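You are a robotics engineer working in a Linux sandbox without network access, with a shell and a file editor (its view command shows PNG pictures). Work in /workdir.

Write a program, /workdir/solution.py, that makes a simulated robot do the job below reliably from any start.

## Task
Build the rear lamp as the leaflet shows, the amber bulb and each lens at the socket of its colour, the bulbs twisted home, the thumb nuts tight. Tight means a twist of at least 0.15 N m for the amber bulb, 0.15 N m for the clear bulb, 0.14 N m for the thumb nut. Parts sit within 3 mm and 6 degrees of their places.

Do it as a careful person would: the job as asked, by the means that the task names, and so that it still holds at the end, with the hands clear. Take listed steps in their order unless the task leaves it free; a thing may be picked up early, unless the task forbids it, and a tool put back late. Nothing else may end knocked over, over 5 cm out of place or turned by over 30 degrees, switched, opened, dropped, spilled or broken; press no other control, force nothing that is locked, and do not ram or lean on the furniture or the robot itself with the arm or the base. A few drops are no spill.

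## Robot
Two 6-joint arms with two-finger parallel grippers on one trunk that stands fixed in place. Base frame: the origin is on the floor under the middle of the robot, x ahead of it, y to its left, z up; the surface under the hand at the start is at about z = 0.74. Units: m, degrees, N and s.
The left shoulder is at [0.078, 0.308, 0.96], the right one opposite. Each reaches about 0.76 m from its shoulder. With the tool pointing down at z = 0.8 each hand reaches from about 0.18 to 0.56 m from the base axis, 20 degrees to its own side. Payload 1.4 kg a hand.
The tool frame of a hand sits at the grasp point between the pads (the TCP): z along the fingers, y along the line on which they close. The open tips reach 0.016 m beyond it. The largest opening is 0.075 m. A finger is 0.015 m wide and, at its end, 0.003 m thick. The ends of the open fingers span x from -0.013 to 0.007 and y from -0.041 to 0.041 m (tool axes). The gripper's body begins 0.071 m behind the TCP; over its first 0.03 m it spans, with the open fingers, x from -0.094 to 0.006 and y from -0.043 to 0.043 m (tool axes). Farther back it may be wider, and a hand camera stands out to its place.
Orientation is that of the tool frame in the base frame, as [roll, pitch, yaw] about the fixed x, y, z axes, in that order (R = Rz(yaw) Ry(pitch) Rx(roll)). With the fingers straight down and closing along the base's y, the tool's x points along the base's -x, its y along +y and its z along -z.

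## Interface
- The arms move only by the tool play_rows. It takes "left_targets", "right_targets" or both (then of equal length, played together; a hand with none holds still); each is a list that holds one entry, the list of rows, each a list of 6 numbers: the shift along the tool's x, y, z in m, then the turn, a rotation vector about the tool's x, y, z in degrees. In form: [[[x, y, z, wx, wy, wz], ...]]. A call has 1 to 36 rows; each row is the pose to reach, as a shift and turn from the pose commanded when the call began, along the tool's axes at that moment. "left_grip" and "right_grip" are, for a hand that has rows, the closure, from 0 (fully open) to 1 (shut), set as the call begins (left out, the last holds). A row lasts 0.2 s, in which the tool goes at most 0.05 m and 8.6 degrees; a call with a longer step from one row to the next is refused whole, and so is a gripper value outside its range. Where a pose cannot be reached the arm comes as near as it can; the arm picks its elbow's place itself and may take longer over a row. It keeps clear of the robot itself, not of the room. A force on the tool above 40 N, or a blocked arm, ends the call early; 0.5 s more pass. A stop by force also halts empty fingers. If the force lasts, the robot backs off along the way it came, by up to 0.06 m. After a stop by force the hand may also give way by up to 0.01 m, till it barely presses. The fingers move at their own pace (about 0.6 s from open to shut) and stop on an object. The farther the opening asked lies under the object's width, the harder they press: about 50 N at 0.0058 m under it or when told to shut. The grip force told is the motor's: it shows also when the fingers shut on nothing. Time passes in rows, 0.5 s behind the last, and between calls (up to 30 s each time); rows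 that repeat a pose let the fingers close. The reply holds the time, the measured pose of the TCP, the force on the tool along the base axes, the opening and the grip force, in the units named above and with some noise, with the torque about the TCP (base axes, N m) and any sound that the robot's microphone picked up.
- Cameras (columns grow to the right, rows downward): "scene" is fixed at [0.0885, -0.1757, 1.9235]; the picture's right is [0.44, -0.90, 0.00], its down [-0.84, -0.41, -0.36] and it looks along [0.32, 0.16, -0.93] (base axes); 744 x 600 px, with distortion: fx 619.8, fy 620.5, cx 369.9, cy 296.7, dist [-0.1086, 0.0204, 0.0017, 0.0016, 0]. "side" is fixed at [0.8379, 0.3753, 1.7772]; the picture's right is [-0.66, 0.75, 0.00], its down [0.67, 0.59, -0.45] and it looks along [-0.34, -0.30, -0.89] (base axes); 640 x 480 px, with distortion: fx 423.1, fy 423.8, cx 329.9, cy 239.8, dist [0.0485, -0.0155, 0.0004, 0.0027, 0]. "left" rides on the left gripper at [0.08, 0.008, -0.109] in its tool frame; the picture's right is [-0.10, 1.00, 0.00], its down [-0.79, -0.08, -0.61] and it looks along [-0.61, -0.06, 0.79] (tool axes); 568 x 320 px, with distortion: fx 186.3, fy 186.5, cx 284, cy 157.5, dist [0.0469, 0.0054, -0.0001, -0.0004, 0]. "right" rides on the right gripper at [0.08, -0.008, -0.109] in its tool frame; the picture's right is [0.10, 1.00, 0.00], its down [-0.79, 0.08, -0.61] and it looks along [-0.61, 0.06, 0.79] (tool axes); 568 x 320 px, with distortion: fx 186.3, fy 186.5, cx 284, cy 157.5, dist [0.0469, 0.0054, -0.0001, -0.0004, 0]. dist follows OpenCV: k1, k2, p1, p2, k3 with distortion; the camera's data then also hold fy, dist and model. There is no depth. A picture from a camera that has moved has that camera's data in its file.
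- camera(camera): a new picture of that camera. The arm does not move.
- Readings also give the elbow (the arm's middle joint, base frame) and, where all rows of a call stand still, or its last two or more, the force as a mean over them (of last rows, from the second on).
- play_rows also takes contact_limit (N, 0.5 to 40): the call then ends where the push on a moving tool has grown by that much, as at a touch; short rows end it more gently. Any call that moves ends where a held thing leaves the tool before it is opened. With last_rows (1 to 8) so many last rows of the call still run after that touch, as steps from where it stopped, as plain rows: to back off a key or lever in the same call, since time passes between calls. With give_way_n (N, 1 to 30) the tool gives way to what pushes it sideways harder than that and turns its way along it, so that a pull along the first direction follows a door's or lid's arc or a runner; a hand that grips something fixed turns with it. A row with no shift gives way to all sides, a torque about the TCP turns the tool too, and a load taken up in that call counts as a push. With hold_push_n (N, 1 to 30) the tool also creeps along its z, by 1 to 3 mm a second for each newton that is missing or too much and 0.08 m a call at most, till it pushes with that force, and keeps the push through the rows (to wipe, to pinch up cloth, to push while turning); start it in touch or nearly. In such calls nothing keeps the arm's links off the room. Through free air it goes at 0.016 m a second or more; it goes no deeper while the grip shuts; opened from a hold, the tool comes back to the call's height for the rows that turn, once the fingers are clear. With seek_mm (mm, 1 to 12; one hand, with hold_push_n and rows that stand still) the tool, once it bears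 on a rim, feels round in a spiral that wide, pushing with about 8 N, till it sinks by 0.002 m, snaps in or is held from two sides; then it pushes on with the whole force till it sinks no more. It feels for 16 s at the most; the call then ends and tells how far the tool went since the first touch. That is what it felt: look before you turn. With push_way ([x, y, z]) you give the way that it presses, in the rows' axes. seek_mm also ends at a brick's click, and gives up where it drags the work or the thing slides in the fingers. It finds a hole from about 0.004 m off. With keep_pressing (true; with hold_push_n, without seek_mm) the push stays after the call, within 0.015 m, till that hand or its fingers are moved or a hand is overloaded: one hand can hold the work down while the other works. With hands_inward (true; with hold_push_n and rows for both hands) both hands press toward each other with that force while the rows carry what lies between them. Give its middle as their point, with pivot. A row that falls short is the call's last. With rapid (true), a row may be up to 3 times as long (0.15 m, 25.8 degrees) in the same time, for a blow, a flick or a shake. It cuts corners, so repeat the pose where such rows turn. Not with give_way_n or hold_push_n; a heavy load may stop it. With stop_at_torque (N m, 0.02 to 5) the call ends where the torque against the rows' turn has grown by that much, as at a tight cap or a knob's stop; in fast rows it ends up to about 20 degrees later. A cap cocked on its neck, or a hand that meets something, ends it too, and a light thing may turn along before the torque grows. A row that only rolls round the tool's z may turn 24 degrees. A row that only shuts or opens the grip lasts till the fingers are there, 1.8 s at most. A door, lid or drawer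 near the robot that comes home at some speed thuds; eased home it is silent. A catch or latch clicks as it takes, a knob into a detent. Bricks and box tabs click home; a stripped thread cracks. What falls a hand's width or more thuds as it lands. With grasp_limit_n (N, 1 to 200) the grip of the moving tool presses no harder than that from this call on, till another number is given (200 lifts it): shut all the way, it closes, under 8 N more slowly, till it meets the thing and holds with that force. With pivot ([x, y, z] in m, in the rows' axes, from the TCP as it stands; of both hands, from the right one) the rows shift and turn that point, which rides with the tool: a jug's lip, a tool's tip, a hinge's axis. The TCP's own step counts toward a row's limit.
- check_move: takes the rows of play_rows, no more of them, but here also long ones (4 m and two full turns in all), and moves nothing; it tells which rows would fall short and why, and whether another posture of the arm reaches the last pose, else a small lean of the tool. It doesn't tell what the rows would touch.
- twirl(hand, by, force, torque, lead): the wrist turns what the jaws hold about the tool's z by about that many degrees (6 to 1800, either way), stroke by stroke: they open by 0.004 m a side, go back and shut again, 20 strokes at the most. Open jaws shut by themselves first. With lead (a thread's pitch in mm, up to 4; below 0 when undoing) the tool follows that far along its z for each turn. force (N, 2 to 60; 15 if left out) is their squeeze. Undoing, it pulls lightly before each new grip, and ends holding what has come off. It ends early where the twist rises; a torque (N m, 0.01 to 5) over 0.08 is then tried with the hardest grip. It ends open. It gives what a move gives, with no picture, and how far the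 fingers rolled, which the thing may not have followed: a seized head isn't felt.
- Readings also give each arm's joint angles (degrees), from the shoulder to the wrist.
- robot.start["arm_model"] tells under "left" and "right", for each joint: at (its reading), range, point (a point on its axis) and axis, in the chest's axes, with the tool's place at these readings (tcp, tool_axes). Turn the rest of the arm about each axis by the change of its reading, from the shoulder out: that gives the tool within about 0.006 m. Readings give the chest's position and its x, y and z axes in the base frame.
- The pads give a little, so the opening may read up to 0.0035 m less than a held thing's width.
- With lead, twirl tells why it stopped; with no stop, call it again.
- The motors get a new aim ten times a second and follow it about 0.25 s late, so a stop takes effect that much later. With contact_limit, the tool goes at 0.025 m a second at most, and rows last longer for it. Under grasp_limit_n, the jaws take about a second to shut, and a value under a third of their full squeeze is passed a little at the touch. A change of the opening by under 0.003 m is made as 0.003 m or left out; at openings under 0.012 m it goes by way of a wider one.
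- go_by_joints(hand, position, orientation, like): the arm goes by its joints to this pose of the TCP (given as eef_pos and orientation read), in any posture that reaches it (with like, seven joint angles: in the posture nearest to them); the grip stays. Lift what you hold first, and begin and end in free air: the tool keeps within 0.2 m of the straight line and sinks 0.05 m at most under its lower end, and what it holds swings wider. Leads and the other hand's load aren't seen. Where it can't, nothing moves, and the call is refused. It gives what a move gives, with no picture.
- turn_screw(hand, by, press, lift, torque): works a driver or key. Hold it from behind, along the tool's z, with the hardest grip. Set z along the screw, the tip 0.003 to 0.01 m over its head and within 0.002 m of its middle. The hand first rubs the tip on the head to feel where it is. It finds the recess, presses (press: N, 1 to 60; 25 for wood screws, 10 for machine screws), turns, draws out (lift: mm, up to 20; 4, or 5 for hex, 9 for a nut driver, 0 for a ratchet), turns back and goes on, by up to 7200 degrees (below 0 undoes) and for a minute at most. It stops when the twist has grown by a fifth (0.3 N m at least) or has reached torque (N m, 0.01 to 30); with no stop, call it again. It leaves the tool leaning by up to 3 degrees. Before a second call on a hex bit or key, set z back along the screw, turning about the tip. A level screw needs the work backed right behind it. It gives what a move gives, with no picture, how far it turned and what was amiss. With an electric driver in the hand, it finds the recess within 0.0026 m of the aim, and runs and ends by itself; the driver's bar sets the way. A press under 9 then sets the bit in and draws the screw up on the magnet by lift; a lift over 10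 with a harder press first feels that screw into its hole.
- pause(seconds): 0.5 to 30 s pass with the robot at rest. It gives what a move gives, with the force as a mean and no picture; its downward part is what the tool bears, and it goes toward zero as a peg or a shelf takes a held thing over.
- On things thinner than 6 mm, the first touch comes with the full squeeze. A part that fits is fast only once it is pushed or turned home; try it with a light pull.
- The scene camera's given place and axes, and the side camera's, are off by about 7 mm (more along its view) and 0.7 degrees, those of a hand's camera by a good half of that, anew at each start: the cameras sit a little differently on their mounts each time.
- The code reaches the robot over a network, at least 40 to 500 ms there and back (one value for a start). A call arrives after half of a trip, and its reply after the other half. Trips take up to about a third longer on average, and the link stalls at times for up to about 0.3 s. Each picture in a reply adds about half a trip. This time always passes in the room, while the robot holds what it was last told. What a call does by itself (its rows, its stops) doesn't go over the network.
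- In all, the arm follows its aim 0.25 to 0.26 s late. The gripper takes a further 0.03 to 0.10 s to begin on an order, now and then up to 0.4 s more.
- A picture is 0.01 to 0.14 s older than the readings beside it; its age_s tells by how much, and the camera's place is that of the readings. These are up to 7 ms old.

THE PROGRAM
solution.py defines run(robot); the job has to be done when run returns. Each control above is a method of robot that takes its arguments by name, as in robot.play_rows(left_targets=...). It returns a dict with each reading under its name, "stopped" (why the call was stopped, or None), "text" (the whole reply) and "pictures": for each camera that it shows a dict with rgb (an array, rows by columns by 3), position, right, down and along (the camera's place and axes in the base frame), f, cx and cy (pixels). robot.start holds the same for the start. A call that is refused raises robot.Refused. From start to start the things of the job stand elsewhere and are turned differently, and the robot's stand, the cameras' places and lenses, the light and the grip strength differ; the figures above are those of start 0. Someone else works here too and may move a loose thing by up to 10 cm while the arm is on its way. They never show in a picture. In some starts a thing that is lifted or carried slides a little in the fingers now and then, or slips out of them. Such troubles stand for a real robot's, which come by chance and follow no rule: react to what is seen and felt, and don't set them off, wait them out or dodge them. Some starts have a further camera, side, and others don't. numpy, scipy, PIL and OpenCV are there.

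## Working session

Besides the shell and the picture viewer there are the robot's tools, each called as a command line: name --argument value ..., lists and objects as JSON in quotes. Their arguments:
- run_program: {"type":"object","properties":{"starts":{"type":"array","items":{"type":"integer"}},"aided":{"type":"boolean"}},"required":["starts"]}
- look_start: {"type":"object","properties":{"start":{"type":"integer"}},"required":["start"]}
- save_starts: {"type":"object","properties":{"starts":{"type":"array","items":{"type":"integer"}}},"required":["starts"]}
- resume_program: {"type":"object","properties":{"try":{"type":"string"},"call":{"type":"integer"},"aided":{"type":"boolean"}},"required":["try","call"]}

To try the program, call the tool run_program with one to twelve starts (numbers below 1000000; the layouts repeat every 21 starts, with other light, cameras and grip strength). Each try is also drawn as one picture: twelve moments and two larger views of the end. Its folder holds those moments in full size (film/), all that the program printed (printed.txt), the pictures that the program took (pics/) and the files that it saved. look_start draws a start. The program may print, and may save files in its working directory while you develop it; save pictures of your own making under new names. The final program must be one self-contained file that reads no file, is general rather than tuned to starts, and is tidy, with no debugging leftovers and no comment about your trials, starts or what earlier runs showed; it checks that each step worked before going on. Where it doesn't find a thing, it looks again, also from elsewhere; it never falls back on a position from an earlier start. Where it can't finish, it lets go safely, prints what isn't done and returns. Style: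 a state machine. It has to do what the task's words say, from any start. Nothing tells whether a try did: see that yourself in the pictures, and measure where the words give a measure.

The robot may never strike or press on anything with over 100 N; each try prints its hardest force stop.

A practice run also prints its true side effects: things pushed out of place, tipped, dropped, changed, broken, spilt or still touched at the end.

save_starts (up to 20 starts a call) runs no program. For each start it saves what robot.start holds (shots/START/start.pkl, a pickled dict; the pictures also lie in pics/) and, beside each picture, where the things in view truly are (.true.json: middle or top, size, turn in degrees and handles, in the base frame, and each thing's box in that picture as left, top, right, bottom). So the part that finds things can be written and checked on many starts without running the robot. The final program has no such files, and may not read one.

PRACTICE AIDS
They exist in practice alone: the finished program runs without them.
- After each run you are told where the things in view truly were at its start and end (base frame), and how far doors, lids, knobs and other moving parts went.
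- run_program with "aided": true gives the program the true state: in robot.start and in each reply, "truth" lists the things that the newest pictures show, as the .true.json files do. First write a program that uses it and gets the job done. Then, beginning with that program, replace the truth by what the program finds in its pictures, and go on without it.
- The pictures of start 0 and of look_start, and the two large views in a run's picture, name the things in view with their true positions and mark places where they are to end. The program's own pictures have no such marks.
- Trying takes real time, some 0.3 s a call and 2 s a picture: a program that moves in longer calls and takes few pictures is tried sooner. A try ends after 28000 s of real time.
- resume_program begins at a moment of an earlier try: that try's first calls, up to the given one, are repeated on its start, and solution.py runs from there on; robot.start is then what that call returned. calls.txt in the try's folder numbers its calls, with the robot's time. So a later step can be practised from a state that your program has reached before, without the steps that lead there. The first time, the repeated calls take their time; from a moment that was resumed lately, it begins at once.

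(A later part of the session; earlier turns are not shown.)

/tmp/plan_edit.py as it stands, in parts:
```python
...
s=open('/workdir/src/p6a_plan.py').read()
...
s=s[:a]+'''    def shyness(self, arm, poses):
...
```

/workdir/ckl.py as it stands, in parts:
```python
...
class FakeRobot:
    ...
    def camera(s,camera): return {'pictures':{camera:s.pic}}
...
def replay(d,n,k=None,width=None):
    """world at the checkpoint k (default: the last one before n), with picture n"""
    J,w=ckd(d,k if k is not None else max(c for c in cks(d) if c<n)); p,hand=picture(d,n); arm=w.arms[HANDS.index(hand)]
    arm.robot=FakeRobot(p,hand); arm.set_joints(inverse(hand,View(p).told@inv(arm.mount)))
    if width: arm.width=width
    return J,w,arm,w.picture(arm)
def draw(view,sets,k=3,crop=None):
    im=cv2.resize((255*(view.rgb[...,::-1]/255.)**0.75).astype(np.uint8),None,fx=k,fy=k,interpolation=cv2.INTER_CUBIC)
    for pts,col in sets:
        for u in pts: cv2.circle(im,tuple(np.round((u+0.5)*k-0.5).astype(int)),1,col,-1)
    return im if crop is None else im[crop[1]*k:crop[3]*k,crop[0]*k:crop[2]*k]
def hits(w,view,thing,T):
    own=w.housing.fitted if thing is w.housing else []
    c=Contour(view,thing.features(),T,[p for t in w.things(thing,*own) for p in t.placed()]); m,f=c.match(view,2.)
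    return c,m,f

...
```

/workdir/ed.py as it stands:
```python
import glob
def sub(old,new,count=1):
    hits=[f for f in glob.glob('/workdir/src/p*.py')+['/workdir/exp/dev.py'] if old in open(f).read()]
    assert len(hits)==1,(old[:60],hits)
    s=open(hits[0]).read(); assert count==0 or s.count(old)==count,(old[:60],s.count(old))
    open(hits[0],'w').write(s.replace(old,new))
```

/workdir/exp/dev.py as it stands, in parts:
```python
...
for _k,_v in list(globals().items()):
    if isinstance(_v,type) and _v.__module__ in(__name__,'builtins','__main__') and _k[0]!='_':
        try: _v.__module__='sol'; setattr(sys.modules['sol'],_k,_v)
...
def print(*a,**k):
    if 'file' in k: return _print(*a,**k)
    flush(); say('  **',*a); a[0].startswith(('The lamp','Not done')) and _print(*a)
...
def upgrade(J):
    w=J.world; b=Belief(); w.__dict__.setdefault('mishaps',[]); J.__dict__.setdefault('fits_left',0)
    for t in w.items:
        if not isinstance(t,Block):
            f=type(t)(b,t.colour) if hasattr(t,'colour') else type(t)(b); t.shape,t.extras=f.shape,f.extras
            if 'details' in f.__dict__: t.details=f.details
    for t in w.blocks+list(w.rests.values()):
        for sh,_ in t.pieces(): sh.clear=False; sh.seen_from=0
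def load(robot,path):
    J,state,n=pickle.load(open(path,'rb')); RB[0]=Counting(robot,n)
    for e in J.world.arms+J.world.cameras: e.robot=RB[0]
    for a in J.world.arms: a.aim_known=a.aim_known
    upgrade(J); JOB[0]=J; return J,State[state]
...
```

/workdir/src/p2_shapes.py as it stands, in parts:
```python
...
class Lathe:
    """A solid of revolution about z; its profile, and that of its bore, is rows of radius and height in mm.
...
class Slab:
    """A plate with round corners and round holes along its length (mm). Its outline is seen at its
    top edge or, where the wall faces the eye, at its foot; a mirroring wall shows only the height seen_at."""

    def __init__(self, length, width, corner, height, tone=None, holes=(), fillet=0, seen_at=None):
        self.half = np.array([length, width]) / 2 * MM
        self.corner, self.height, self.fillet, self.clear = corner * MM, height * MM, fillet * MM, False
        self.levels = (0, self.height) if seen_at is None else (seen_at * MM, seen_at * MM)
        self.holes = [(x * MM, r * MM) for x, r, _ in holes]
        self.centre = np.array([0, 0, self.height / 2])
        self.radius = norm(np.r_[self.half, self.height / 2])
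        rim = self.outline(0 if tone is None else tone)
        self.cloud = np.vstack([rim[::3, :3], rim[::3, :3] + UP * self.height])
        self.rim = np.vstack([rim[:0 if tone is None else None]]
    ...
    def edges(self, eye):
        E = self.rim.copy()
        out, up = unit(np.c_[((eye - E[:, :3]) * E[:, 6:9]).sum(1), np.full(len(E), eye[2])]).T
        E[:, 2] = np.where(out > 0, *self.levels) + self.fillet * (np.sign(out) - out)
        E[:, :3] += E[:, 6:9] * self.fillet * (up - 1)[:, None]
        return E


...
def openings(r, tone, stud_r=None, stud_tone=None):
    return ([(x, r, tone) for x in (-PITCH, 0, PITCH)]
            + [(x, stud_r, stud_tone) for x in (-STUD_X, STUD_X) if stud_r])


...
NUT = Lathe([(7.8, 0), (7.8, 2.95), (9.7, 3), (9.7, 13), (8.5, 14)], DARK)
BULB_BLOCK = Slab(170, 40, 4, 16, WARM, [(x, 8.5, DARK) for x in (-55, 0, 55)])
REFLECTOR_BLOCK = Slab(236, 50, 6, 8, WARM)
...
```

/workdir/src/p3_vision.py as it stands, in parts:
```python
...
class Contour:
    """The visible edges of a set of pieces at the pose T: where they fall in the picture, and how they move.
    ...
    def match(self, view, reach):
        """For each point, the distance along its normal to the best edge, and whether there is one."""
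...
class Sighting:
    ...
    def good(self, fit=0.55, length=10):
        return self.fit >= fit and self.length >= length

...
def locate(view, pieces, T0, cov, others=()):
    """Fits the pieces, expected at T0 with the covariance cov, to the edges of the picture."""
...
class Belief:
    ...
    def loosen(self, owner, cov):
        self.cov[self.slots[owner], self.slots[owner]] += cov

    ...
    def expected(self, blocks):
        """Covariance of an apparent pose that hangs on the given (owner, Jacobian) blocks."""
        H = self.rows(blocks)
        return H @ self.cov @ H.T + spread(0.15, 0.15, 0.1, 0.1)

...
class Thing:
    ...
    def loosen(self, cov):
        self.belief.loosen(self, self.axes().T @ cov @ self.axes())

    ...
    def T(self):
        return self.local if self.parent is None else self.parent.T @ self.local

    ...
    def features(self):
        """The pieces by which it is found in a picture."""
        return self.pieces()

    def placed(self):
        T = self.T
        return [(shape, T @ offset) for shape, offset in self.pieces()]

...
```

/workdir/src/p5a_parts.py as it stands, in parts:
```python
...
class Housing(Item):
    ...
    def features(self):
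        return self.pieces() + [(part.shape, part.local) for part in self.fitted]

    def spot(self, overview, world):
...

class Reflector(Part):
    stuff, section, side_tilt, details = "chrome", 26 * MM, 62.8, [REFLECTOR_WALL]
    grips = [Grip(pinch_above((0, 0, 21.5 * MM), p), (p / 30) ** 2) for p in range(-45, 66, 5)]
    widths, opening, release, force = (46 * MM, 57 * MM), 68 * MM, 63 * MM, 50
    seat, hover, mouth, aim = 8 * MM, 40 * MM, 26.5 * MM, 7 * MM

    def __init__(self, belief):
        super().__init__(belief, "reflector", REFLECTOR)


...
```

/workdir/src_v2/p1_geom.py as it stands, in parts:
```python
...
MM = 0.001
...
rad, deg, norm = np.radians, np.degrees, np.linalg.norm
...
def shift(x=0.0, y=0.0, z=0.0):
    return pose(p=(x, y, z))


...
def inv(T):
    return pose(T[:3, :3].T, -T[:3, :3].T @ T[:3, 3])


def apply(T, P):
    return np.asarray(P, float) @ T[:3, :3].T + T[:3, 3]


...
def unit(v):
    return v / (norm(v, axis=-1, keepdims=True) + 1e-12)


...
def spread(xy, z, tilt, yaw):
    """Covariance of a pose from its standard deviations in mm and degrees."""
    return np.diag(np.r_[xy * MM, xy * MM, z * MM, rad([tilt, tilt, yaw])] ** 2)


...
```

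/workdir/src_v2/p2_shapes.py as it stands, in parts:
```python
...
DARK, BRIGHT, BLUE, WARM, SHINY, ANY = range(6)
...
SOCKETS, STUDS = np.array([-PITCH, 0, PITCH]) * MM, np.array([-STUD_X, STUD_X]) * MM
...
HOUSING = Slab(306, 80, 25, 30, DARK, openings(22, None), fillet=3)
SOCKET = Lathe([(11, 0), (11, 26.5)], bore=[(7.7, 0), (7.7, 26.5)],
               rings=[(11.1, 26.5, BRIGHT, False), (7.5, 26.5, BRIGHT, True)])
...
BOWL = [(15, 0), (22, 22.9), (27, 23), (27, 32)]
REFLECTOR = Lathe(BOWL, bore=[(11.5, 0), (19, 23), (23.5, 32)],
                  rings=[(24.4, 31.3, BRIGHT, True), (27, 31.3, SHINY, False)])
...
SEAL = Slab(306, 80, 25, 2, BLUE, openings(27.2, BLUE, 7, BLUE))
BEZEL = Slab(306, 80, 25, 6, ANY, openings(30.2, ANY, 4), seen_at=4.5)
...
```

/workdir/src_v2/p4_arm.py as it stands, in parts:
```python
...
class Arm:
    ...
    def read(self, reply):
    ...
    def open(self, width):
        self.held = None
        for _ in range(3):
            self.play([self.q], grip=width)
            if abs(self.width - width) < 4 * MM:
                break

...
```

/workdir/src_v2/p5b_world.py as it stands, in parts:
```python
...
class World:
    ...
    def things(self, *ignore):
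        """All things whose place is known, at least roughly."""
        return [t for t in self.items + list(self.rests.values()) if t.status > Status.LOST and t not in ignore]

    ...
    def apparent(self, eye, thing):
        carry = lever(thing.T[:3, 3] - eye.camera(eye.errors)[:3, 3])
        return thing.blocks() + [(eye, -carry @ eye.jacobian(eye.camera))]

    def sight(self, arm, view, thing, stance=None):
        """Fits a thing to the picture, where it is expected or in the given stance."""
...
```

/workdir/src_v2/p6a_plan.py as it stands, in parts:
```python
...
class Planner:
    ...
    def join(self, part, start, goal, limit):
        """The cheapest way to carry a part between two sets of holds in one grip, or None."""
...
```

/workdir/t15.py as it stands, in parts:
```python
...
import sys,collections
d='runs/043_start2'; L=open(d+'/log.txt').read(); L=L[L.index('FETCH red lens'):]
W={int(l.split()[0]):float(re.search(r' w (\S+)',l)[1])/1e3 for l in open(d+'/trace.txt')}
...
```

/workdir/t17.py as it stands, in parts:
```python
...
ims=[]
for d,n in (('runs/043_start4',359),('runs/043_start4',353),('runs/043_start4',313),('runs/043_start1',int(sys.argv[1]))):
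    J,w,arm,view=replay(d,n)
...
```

View /workdir/v/m.jpg

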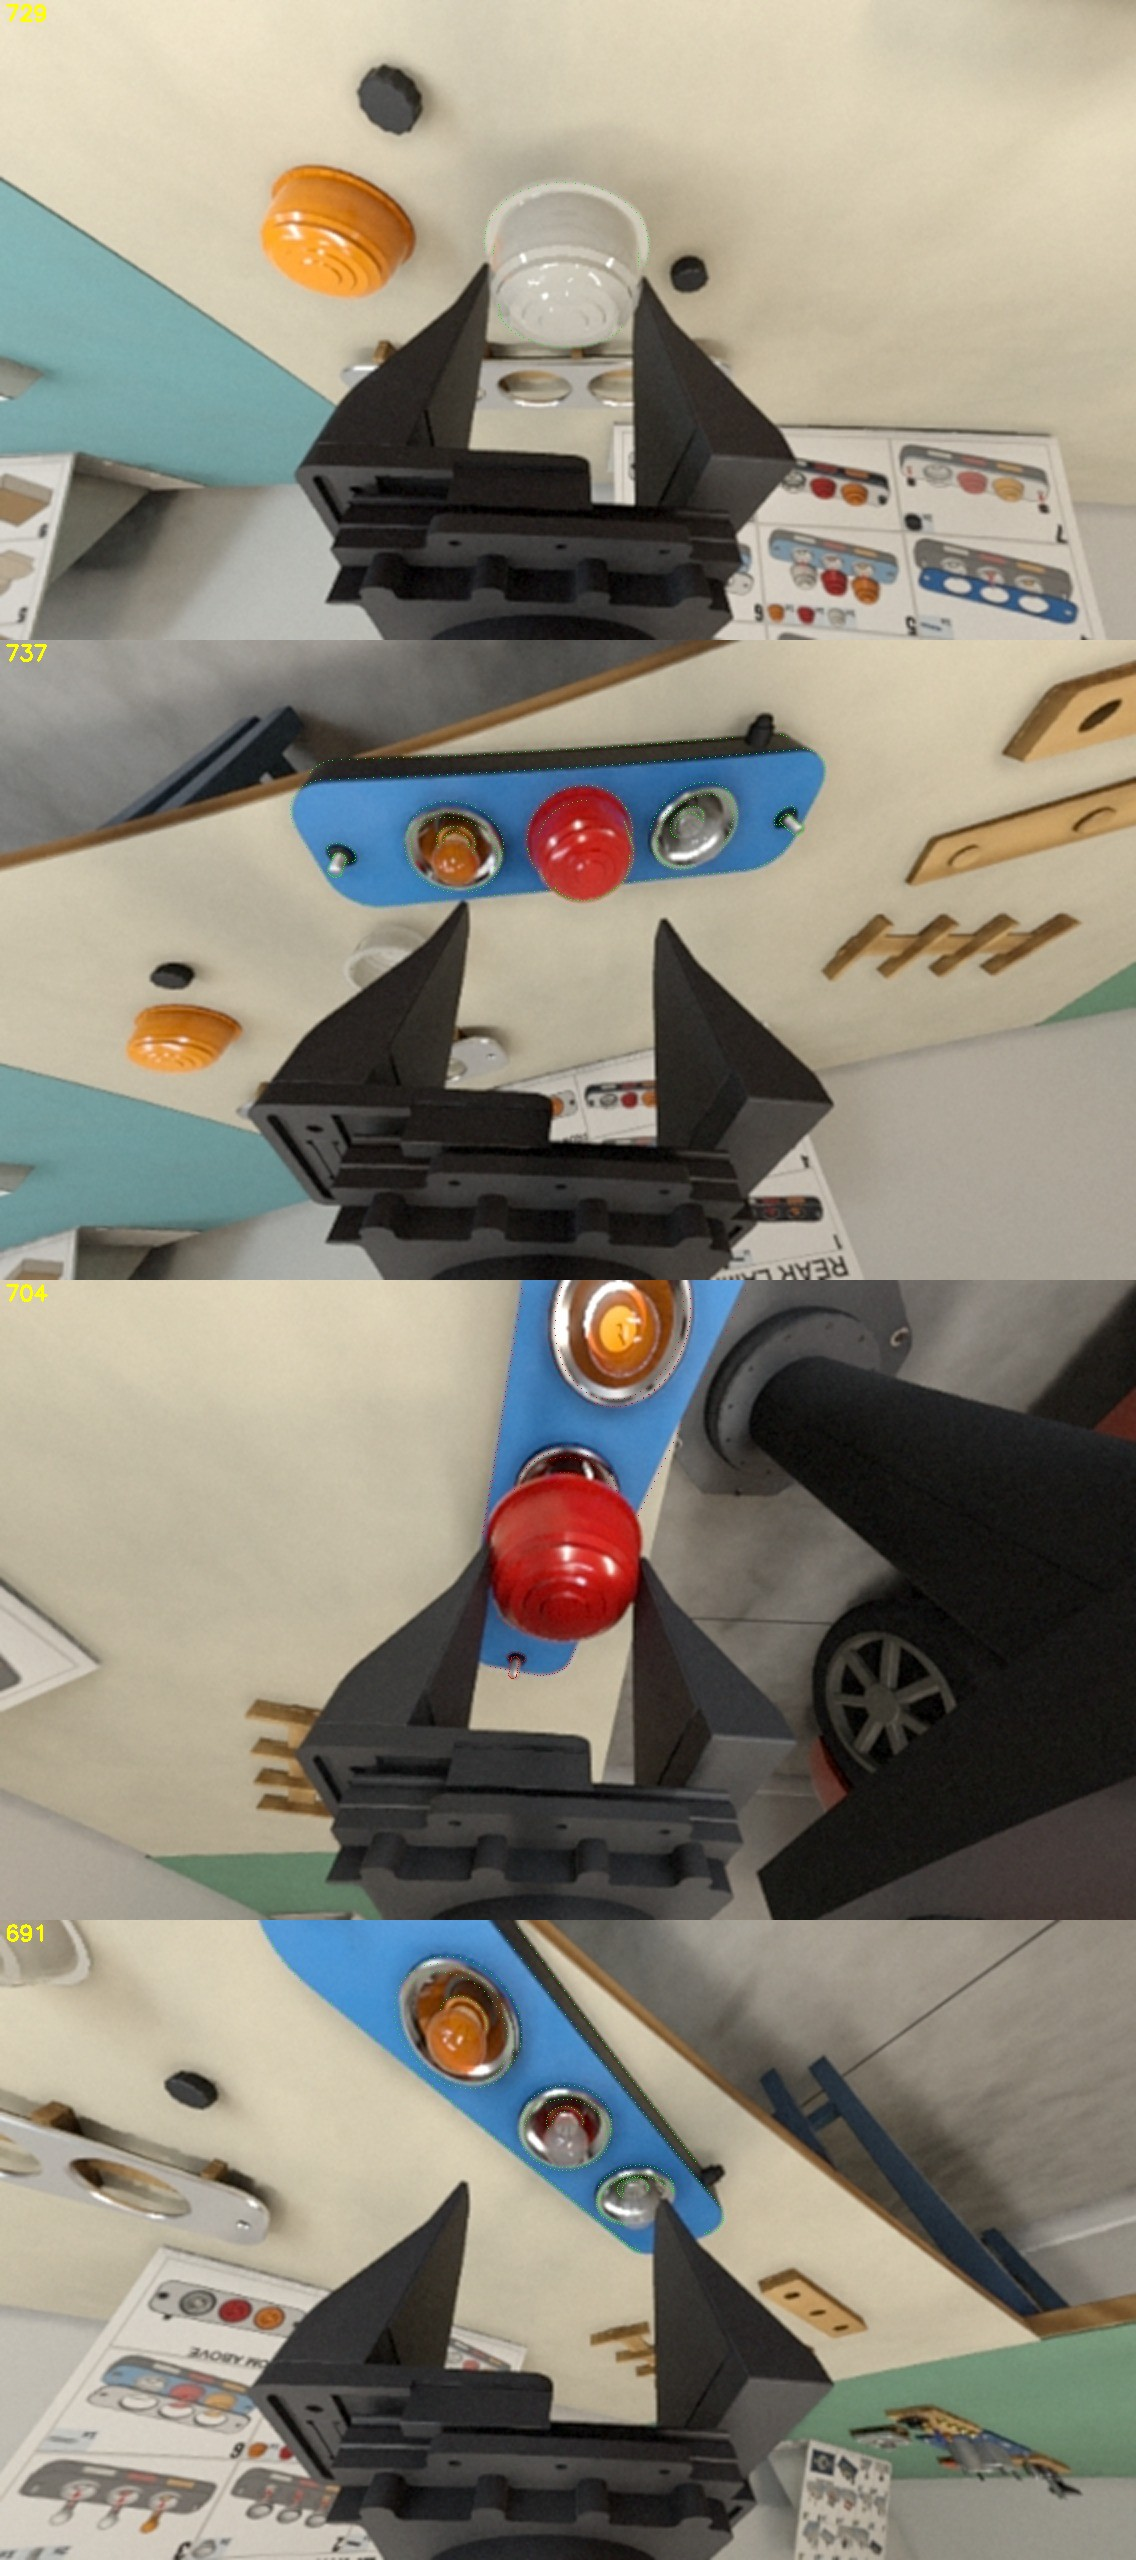

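```bash
cd /workdir && cat > t18.py <<'E'
from ckl import *
import collections
def cases():
    for d in ['runs/035_start0','runs/043_start1','runs/043_start2','runs/043_start3','runs/043_start4']:
        L=open(d+'/log.txt').read().split('\n'); seen=collections.Counter()
        for i,l in enumerate(L):
            m=re.match(r'(CHECK|TURN|FIT|INSPECT housing).*@(\d+)',l)
            if not m: continue
            nxt=next((x for x in L[i+1:i+6] if x.startswith('  L')),'')
            if 'housing' not in nxt: continue
            yield d,m.group(1),int(m.group(2)),int(nxt.split()[0][1:])
if __name__=='__main__':
  S=collections.defaultdict(lambda:np.zeros(2)); F=collections.defaultdict(list); out=[]
  for d,st,k,n in cases():
    try: J,w,arm,view=replay(d,n,k,{'CHECK':.075,'INSPECT housing':.075,'TURN':.035}.get(st))
    except Exception as e: print(d,n,e); continue
    H=w.housing; names={type(p).__name__ for p in H.fitted}
    stage=next((s for s in('Bezel','Lens','Seal','Reflector') if s in names),'bare')
    if sum(1 for o in out if o[0]==d and o[4]==stage)>=6: continue
    out.append((d,st,k,n,stage))
    H.loosen(spread(1,.02,.02,.3)); s=w.sight(arm,view,H); F[stage].append(round(float(s.fit),2))
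    if s.fit<.4: continue
    pieces=H.features(); others=[p for t in w.things(H,*H.fitted) for p in t.placed()]
    c=Contour(view,pieces,s.T,others); m,f=c.match(view,2.); ok=f&(np.abs(m)<c.tolerance)
    P=apply(inv(s.T),c.points)*1e3; r=np.min([np.hypot(P[:,0]-x,P[:,1]) for x in(-74,0,74)],0); rs=np.hypot(np.abs(P[:,0])-138,P[:,1])
    for p,rr,rrs,t,o,wt in zip(P,r,rs,c.tone,ok,c.weight):
        tn='DARK BRIGHT BLUE WARM SHINY ANY GREY'.split()[t]
        key=('stud' if rrs<9 else 'outer' if rr>36 else f'r{rr:.0f}' if tn not in('WARM',) and p[2]<41.5 and not(tn=='ANY' and abs(p[2]-40.5)>1) else 'lens')+(' foot' if p[2]<10 else '')+' '+tn
        S[stage,key]+=(wt*o,wt)
  pickle.dump(out,open('t18.pkl','wb'))
  for st in F:
    print(st,F[st]); print('   ',' | '.join(f'{k[1]} {v[0]/v[1]:.2f}/{v[1]/len(F[st]):.0f}' for k,v in sorted(S.items()) if k[0]==st and v[1]/len(F[st])>1.5))
E
time python3 t18.py
```

```text
runs/035_start0 67 67 is not in listTraceback (most recent call last):
  File "/workdir/t18.py", line 17, in <module>
    H=w.housing; names={type(p).__name__ for p in H.fitted}
                                                  ^^^^^^^^
AttributeError: 'Housing' object has no attribute 'fitted'

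real	0m0.524s
user	0m0.635s
sys	0m0.068s
```

```bash
cd /workdir && sed -i "s/\['runs\/035_start0','runs\/043_start1'/['runs\/043_start1'/" t18.py && time python3 t18.py
```

```text
bare [0.94, 0.96, 0.98, 0.98, 0.96, 0.92, 0.93, 0.95, 0.93, 0.95, 0.96, 0.88, 0.98, 0.96, 0.92, 0.92, 0.95, 0.95, 0.97, 0.94, 0.97]
    outer DARK 0.98/133 | outer foot DARK 0.99/85 | r11 BRIGHT 0.86/30 | r7 BRIGHT 0.95/10 | r8 BRIGHT 0.94/11 | stud BRIGHT 0.44/11
Reflector [0.89, 0.91, 0.91, 0.86, 0.95, 0.73, 0.86, 0.85, 0.84, 0.72, 0.78, 0.87, 0.89, 0.89, 0.91, 0.8, 0.8, 0.79, 0.84, 0.84, 0.86, 0.72, 0.88, 0.75]
    outer DARK 0.96/141 | outer foot DARK 1.00/51 | r11 BRIGHT 0.65/28 | r23 BRIGHT 0.61/3 | r24 BRIGHT 0.66/20 | r25 BRIGHT 0.60/16 | r26 BRIGHT 0.69/3 | r26 SHINY 0.63/8 | r27 SHINY 0.61/29 | r28 SHINY 0.75/7 | r7 BRIGHT 0.88/9 | r8 BRIGHT 0.87/10 | stud BRIGHT 0.30/9
Seal [0.54, 0.61, 0.65, 0.58, 0.69, 0.74, 0.73]
    outer BLUE 0.87/83 | outer DARK 0.64/80 | outer foot DARK 0.84/50 | r11 BRIGHT 0.55/13 | r23 BRIGHT 0.35/7 | r24 BRIGHT 0.60/21 | r25 BRIGHT 0.37/13 | r25 SHINY 0.40/2 | r26 BLUE 0.40/5 | r26 BRIGHT 0.11/3 | r26 SHINY 0.38/15 | r27 BLUE 0.23/8 | r27 SHINY 0.46/26 | r28 BLUE 0.48/17 | r28 SHINY 0.08/8 | r7 BRIGHT 0.19/3 | r8 BRIGHT 0.28/3 | stud BLUE 0.64/8 | stud BRIGHT 0.31/7
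Lens [0.72, 0.64, 0.55, 0.83, 0.61, 0.7, 0.58, 0.79, 0.59, 0.81, 0.73, 0.7, 0.6, 0.67, 0.81, 0.45]
    lens ANY 0.64/25 | lens WARM 0.68/63 | outer BLUE 0.86/74 | outer DARK 0.58/27 | outer foot DARK 0.91/63 | r11 BRIGHT 0.67/6 | r23 BRIGHT 0.31/2 | r24 BRIGHT 0.50/8 | r25 BRIGHT 0.47/6 | r26 BLUE 0.08/2 | r26 SHINY 0.48/5 | r27 BLUE 0.31/3 | r27 SHINY 0.31/17 | r28 BLUE 0.35/5 | r28 SHINY 0.20/4 | r7 BRIGHT 0.10/2 | stud BLUE 0.29/7 | stud BRIGHT 0.24/9
Bezel [0.66, 0.46, 0.82, 0.44, 0.59, 0.47, 0.71, 0.46, 0.54, 0.48, 0.59, 0.44]
    lens ANY 0.41/12 | lens WARM 0.50/42 | outer ANY 0.61/71 | outer BLUE 0.20/31 | outer DARK 0.59/2 | outer foot DARK 0.69/65 | r29 ANY 0.44/11 | r30 ANY 0.43/13 | r31 ANY 0.67/11 | stud BRIGHT 0.32/2
real	0m19.660s
user	0m20.418s
sys	0m0.375s
```

```bash
cd /workdir && cat > t19.py <<'E'
from ckl import *
import collections,copy
out=pickle.load(open('t18.pkl','rb'))
ims=[]
for d,st,k,n,stage in out:
    if stage!=sys.argv[1]: continue
    J,w,arm,view=replay(d,n,k,{'CHECK':.075,'INSPECT housing':.075,'TURN':.035}.get(st))
    H=w.housing
    print(d[-1],st,n,' '.join(f"{p.name[:4]}{(p.local[:3,3]-(p.seat_x,0,p.seat))*1e3}".replace('  ',' ') for p in H.fitted))
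    for p in H.fitted: p.local=shift(p.seat_x,0,p.seat)
    H.loosen(spread(1,.02,.02,.3)); s=w.sight(arm,view,H)
    c,m,f=hits(w,view,H,s.T); ok=f&(np.abs(m)<c.tolerance); u=np.median(c.at,0).astype(int); u=np.clip(u,(110,75),(458,245))
    im=draw(view,[(c.at[ok],(0,255,0)),(c.at[~ok],(0,0,255))],4,(u[0]-110,u[1]-75,u[0]+110,u[1]+75)).copy(); cv2.putText(im,f'{d[-1]} {n} {s.fit:.2f}',(5,25),0,.8,(0,255,255),2); ims.append(im)
ims=ims[::max(1,len(ims)//4)][:4]
cv2.imwrite('v/m.jpg',np.vstack([np.hstack(ims[:2]),np.hstack(ims[2:4])]))
E
python3 t19.py Seal
```

```text
1 FIT 704 refl[-0.2 0.3 -0.2] refl[ 0.5 -0.2 -0.1] refl[-0.2 -1.1 -0.4] seal[ 0.8 0.9 -0.5]
1 FIT 708 refl[-0.2 0.3 -0.2] refl[ 0.5 -0.2 -0.1] refl[-0.2 -1.1 -0.4] seal[ 0.8 0.9 -0.5]
1 CHECK 719 refl[-0.2 0.3 -0.2] refl[ 0.5 -0.2 -0.1] refl[-0.2 -1.1 -0.4] seal[ 0.8 1. -0.5]
2 FIT 565 refl[ 0.2 -0.5 -0. ] refl[-0.3 0.1 -0.1] refl[ 0.7 1.1 -0.5] seal[-0.7 -1.1 -0.6]
2 CHECK 579 refl[ 0.2 -0.5 -0. ] refl[-0.3 0.1 -0.1] refl[ 0.7 1.1 -0.5] seal[-0.8 -1.1 -0.6]
3 FIT 359 refl[ 0.5 -0.6 -0.1] refl[ 0. -0.4 0.2] refl[0.3 0.5 0.1] seal[ 0.5 1. -0.6]
3 CHECK 369 refl[ 0.5 -0.6 -0.1] refl[ 0. -0.4 0.2] refl[0.3 0.5 0.1] seal[ 0.5 1. -0.6]
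```

View /workdir/v/m.jpg

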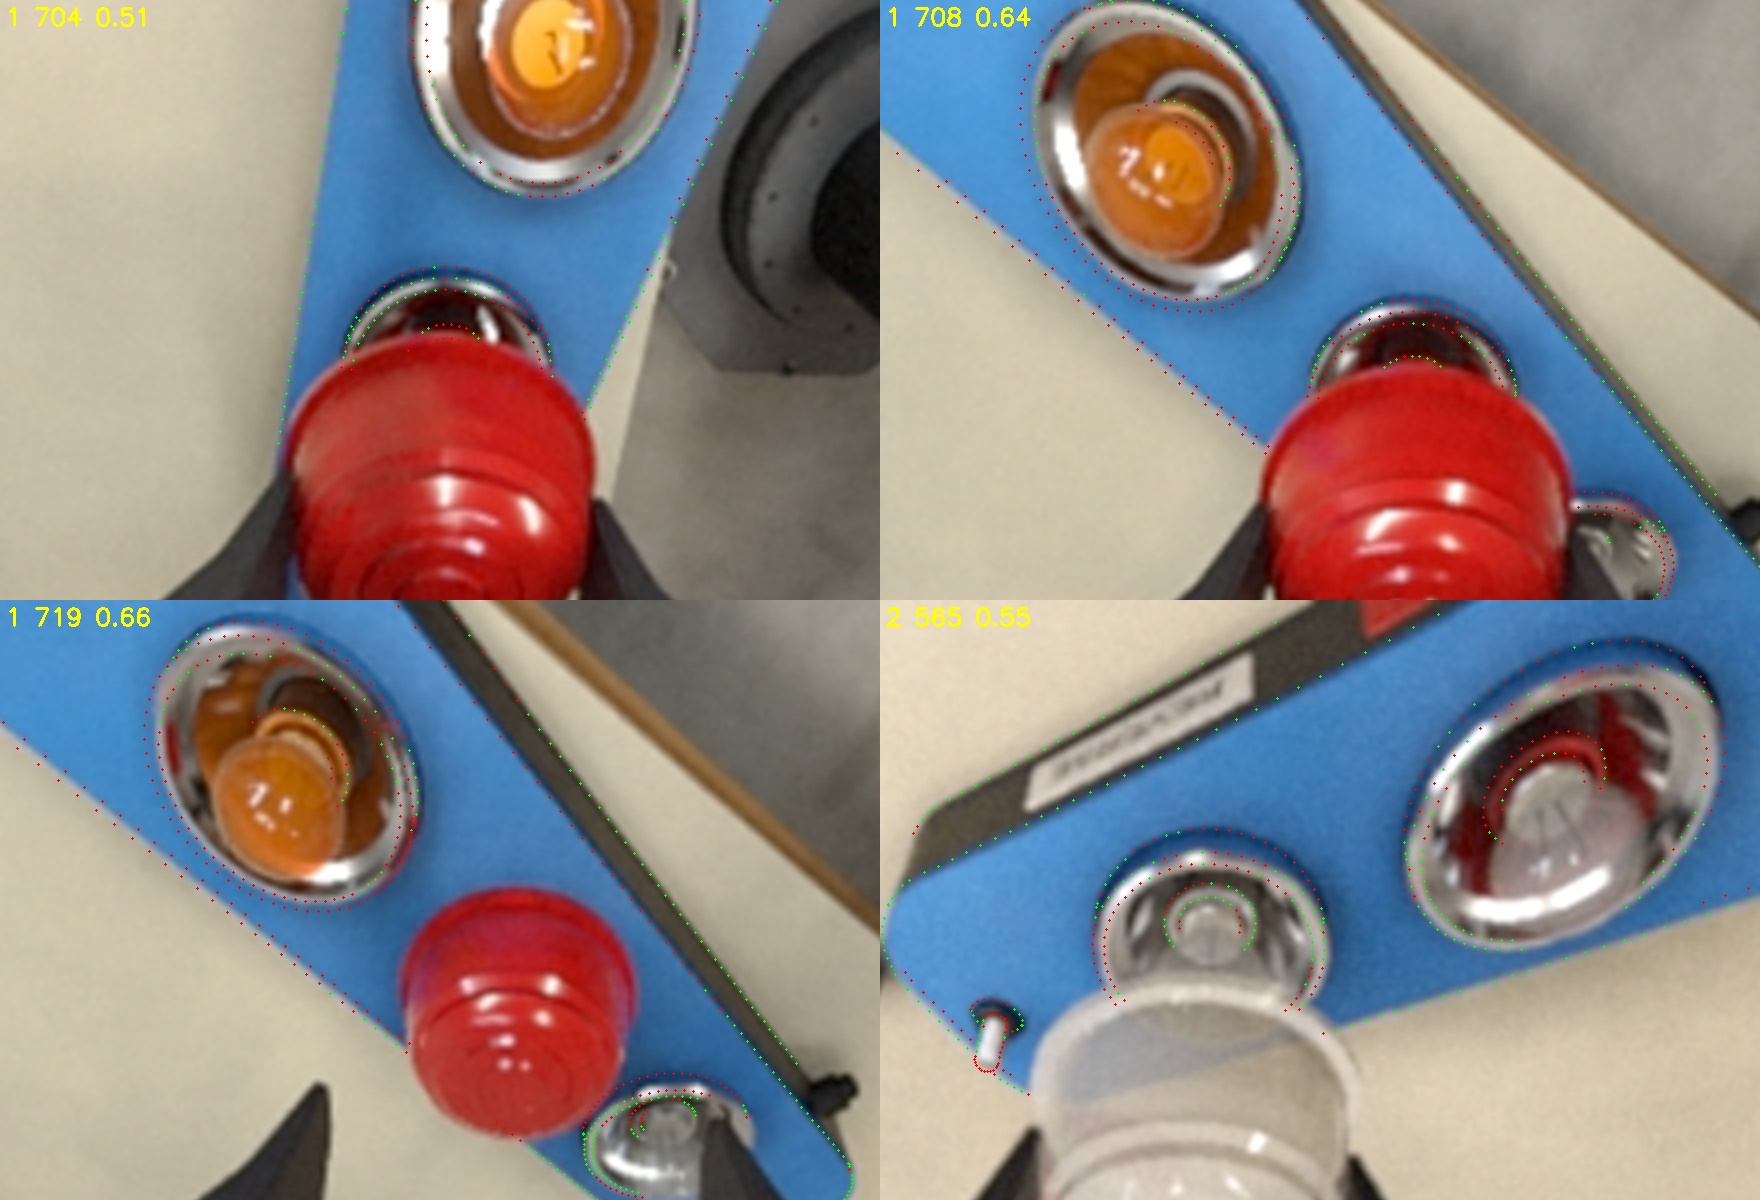

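```bash
cd /workdir && cat > ed1.py <<'E'
from ed import sub
sub('''    top edge or, where the wall faces the eye, at its foot; a mirroring wall shows only the height seen_at."""

    def __init__(self, length, width, corner, height, tone=None, holes=(), fillet=0, seen_at=None):
        self.half = np.array([length, width]) / 2 * MM''','''    top edge, unless it is covered, or where the wall faces the eye at its foot; a mirroring wall shows only the
    height seen_at."""

    def __init__(self, length, width, corner, height, tone=None, holes=(), fillet=0, seen_at=None, covered=False):
        self.half, self.covered = np.array([length, width]) / 2 * MM, covered''')
sub('''        E[:, :3] += E[:, 6:9] * self.fillet * (up - 1)[:, None]
        return E''','''        E[:, :3] += E[:, 6:9] * self.fillet * (up - 1)[:, None]
        return E[out > 0] if self.covered else E''')
sub('''BULB_BLOCK = ''','''# What shows reliably of these shapes once the seal is on.
SEALED = {HOUSING: Slab(306, 80, 25, 30, DARK, fillet=3, covered=True),
          REFLECTOR: Lathe(BOWL, rings=[(27, 31.3, BLUE, True)]),
          SEAL: Slab(306, 80, 25, 2, BLUE),
          BEZEL: Slab(306, 80, 25, 6, GREY, seen_at=4.5)}
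BULB_BLOCK = ''')
sub('''        return self.pieces() + [(part.shape, part.local) for part in self.fitted]
''','''        plates = [part for part in self.fitted if isinstance(part, Plate)]
        fitted = [(part.shape, part.local) for part in self.fitted if part not in plates[:-1]]
        if plates:
            return [(SEALED.get(shape, shape), offset) for shape, offset in self.pieces()[:1] + fitted]
        return self.pieces() + fitted
''')
sub('''for sh,_ in t.pieces(): sh.clear=False; sh.seen_from=0''','''for sh,_ in t.pieces(): sh.clear=False; sh.seen_from=0; sh.covered=False''')
E
python3 ed1.py; python3 t18.py | tail -6
```

```text
Seal [0.74, 0.77, 0.77, 0.67, 0.87, 0.83, 0.95]
    outer BLUE 0.92/84 | outer foot DARK 0.97/53 | r25 BLUE 0.04/2 | r26 BLUE 0.35/15 | r27 BLUE 0.65/26 | r28 BLUE 0.24/8
Lens [0.77, 0.76, 0.66, 0.87, 0.77, 0.83, 0.67, 0.83, 0.62, 0.81, 0.79, 0.82, 0.69, 0.83, 0.81, 0.45]
    lens ANY 0.63/25 | lens WARM 0.69/63 | outer BLUE 0.85/75 | outer foot DARK 0.93/68 | r26 BLUE 0.29/5 | r27 BLUE 0.36/17 | r28 BLUE 0.26/4
Bezel [0.86, 0.55, 0.85, 0.52, 0.66, 0.56, 0.76, 0.58, 0.67, 0.58, 0.65, 0.57]
    lens ANY 0.41/11 | lens WARM 0.55/41 | outer GREY 0.62/71 | outer foot DARK 0.71/69
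```

```bash
cd /workdir && sed -i 's/^    for p in H.fitted: p.local=.*$//; s/^ims=ims\[::.*$/ims=[ims[int(i)] for i in sys.argv[2:]]/' t19.py && python3 t19.py Bezel 1 3 5 7 | cut -c1-20,80-250
```

```text
2 FIT 658 refl[ 0.2 7 -1.2 -0.6] clea[0.2 0.5 0.5] red [ 0.5 0.4 -0.1] ambe[0. 0.3 0.2] beze[ 0.3 -1.1 -0.5]
2 TURN 669 refl[ 0.2.7 -1.2 -0.6] clea[0.2 0.5 0.5] red [ 0.5 0.4 -0.1] ambe[0. 0.3 0.1] beze[ 0.3 -1.1 -0.5]
2 INSPECT housing 67.6] seal[-0.7 -1.2 -0.6] clea[0.2 0.5 0.5] red [ 0.5 0.3 -0.1] ambe[0. 0.3 0.1] beze[ 0.3 -1.1 -0.5]
2 TURN 678 refl[ 0.2.7 -1.2 -0.6] clea[0.2 0.5 0.5] red [ 0.5 0.3 -0.1] ambe[0. 0.3 0.1] beze[ 0.3 -1.1 -0.5]
2 INSPECT housing 68.6] seal[-0.8 -1.2 -0.6] clea[0.2 0.5 0.5] red [ 0.5 0.3 -0.1] ambe[0. 0.3 0.1] beze[ 0.3 -1.1 -0.5]
2 TURN 687 refl[ 0.2.8 -1.2 -0.6] clea[0.2 0.5 0.5] red [ 0.5 0.3 -0.1] ambe[0. 0.3 0.1] beze[ 0.3 -1.1 -0.5]
3 FIT 447 refl[ 0.5 . -0.6] ambe[ 1.6 -0.5 0.4] red [ 0.1 0. -0.1] clea[0.5 0.3 0.5] beze[ 0.5 0.2 -0.2]
3 TURN 458 refl[ 0.51. -0.6] ambe[ 1.7 -0.5 0.4] red [ 0.1 0. -0.1] clea[0.5 0.3 0.5] beze[ 0.9 0.4 -0.1]
3 INSPECT housing 46 seal[ 0.5 1. -0.6] ambe[ 1.7 -0.5 0.4] red [ 0.1 0. -0.1] clea[0.5 0.3 0.5] beze[ 0.9 0.4 -0.1]
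3 TURN 469 refl[ 0.51. -0.6] ambe[ 1.7 -0.5 0.4] red [ 0.1 0. -0.1] clea[0.5 0.3 0.5] beze[ 0.9 0.4 -0.1]
3 INSPECT housing 47 seal[ 0.5 1. -0.6] ambe[ 1.7 -0.5 0.4] red [ 0.1 0. -0.1] clea[0.5 0.3 0.5] beze[ 0.9 0.4 -0.1]
3 TURN 478 refl[ 0.51. -0.6] ambe[ 1.7 -0.5 0.4] red [ 0.1 0. -0.1] clea[0.5 0.3 0.5] beze[ 0.9 0.4 -0.1]
```

View /workdir/v/m.jpg

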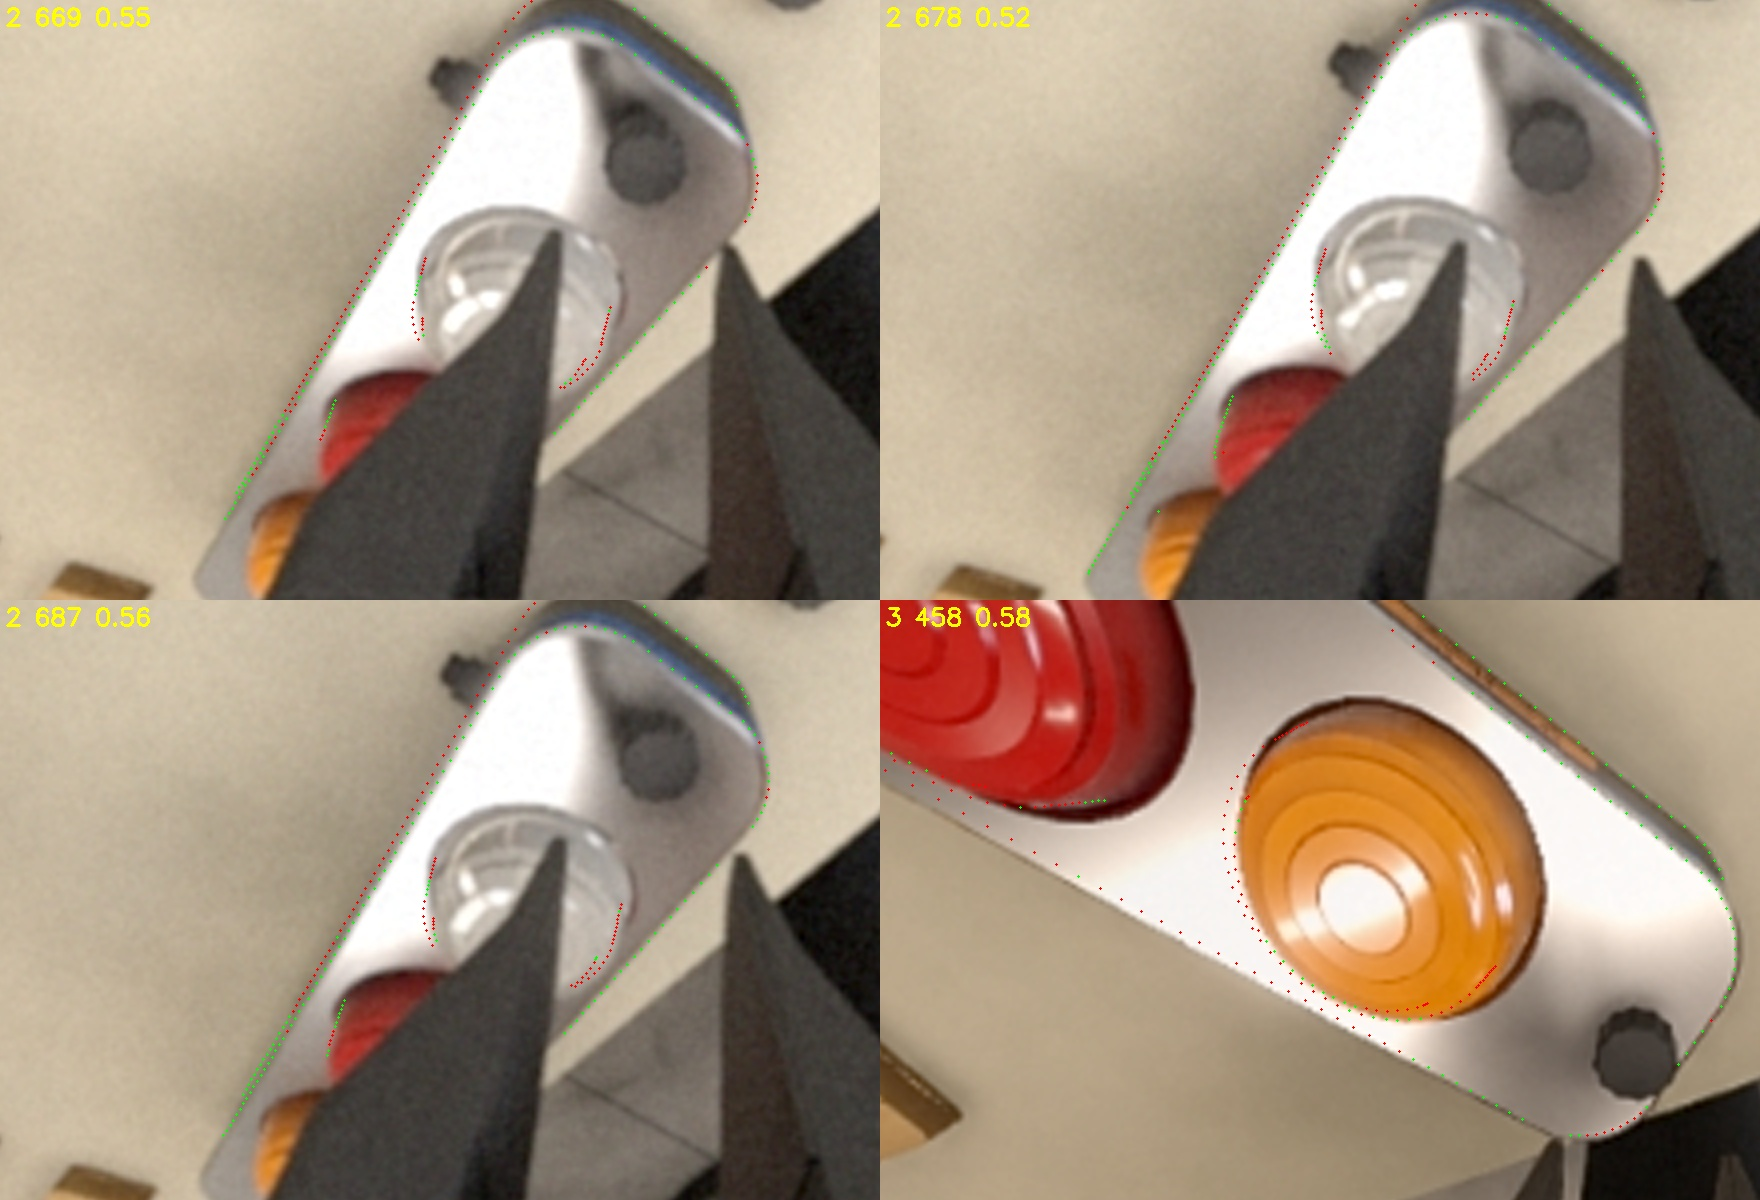

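```bash
cd /workdir && cat > t20.py <<'E'
from ckl import *
import collections,copy
out=pickle.load(open('t18.pkl','rb')); R=collections.defaultdict(list)
for d,st,k,n,stage in out:
    if stage not in('bare','Seal','Lens'): continue
    J,w,arm,view=replay(d,n,k,{'CHECK':.075,'INSPECT housing':.075,'TURN':.035}.get(st))
    H=w.housing; view.T=arm.camera(arm.errors); cov=w.belief.expected(w.apparent(arm,H))+spread(1.5,.3,.05,.4)
    oth=[p for t in w.things(H,*H.fitted) for p in t.placed()]
    mute=Slab(306,80,25,30,None,openings(22,None),fillet=3)
    if stage=='bare': ref=[(mute,np.eye(4))]+[(SOCKET,shift(x)) for x in SOCKETS]*3; test=H.features()[:1]
    else: ref=[(SEALED[SEAL],shift(z=.03))]; test=[(SEALED[HOUSING],np.eye(4))]; oth+=[(p.shape,p.T) for p in H.fitted if isinstance(p,Lens)]
    s=locate(view,ref,H.T,cov,oth)
    if not s.good(.75,30): continue
    c=Contour(view,test,s.T,oth); m,f=c.match(view,3.); P=apply(inv(s.T),c.points)*1e3; eye=view.T[:3,3]
    mm=m*norm(c.points-eye,axis=1)/view.focal[0]*1e3; el=deg(np.arcsin(unit(eye-c.points)[:,2]))
    o=[]
    for name,sel in (('foot side',(P[:,2]<10)&(np.abs(P[:,0])<125)),('foot end',(P[:,2]<10)&(np.abs(P[:,0])>145)),('top side',(P[:,2]>10)&(np.abs(P[:,0])<125)),('top end',(P[:,2]>10)&(np.abs(P[:,0])>145))):
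        if (sel&f).sum()>8: R[stage=='bare',name].append((np.median(mm[sel&f]),np.median(el[sel&f])))
for k,v in sorted(R.items()): v=np.array(sorted(v,key=lambda r:r[1])); print(k,'median %.2f'%np.median(v[:,0]),' '.join(f'{a:.1f}@{b:.0f}' for a,b in v))
E
python3 t20.py
```

```text
(False, 'foot end') median 0.42 0.4@88
(False, 'foot side') median -0.40 -0.5@55 -0.0@58 -0.5@59 -0.1@59 0.7@61 -0.5@61 -0.2@62 -0.4@63 -0.8@63 -0.7@66 -2.0@66 -0.6@66 0.1@66 0.1@68 -0.6@68 -0.3@72
(True, 'foot end') median 0.72 0.8@68 0.6@69
(True, 'foot side') median 0.60 1.0@43 0.5@45 0.9@47 1.2@49 -0.5@49 0.6@50 0.4@52 -0.9@53 -2.0@57 0.5@57 0.8@57 0.5@62 0.6@63 0.9@63 0.9@64 0.6@65 1.2@66 0.9@67 0.6@71
(True, 'top end') median -0.20 -0.1@26 -0.2@29 -0.0@33 -0.2@33 -1.3@35 -0.6@35 -0.5@35 -1.5@35 -0.2@40 -0.3@40 -0.8@41 -0.1@44 0.2@45 -0.1@45 0.1@53 0.3@60 0.8@67
(True, 'top side') median -0.39 -1.0@34 -0.7@35 -0.1@36 -0.0@36 -0.3@38 -0.6@40 -0.4@40 -0.5@42 -0.5@47 -0.6@48 -0.5@49 -0.2@50 -0.7@51 -0.4@51 -0.1@51 0.0@52 0.1@52 -0.5@52 -0.5@52 -0.3@52 -0.2@57
```

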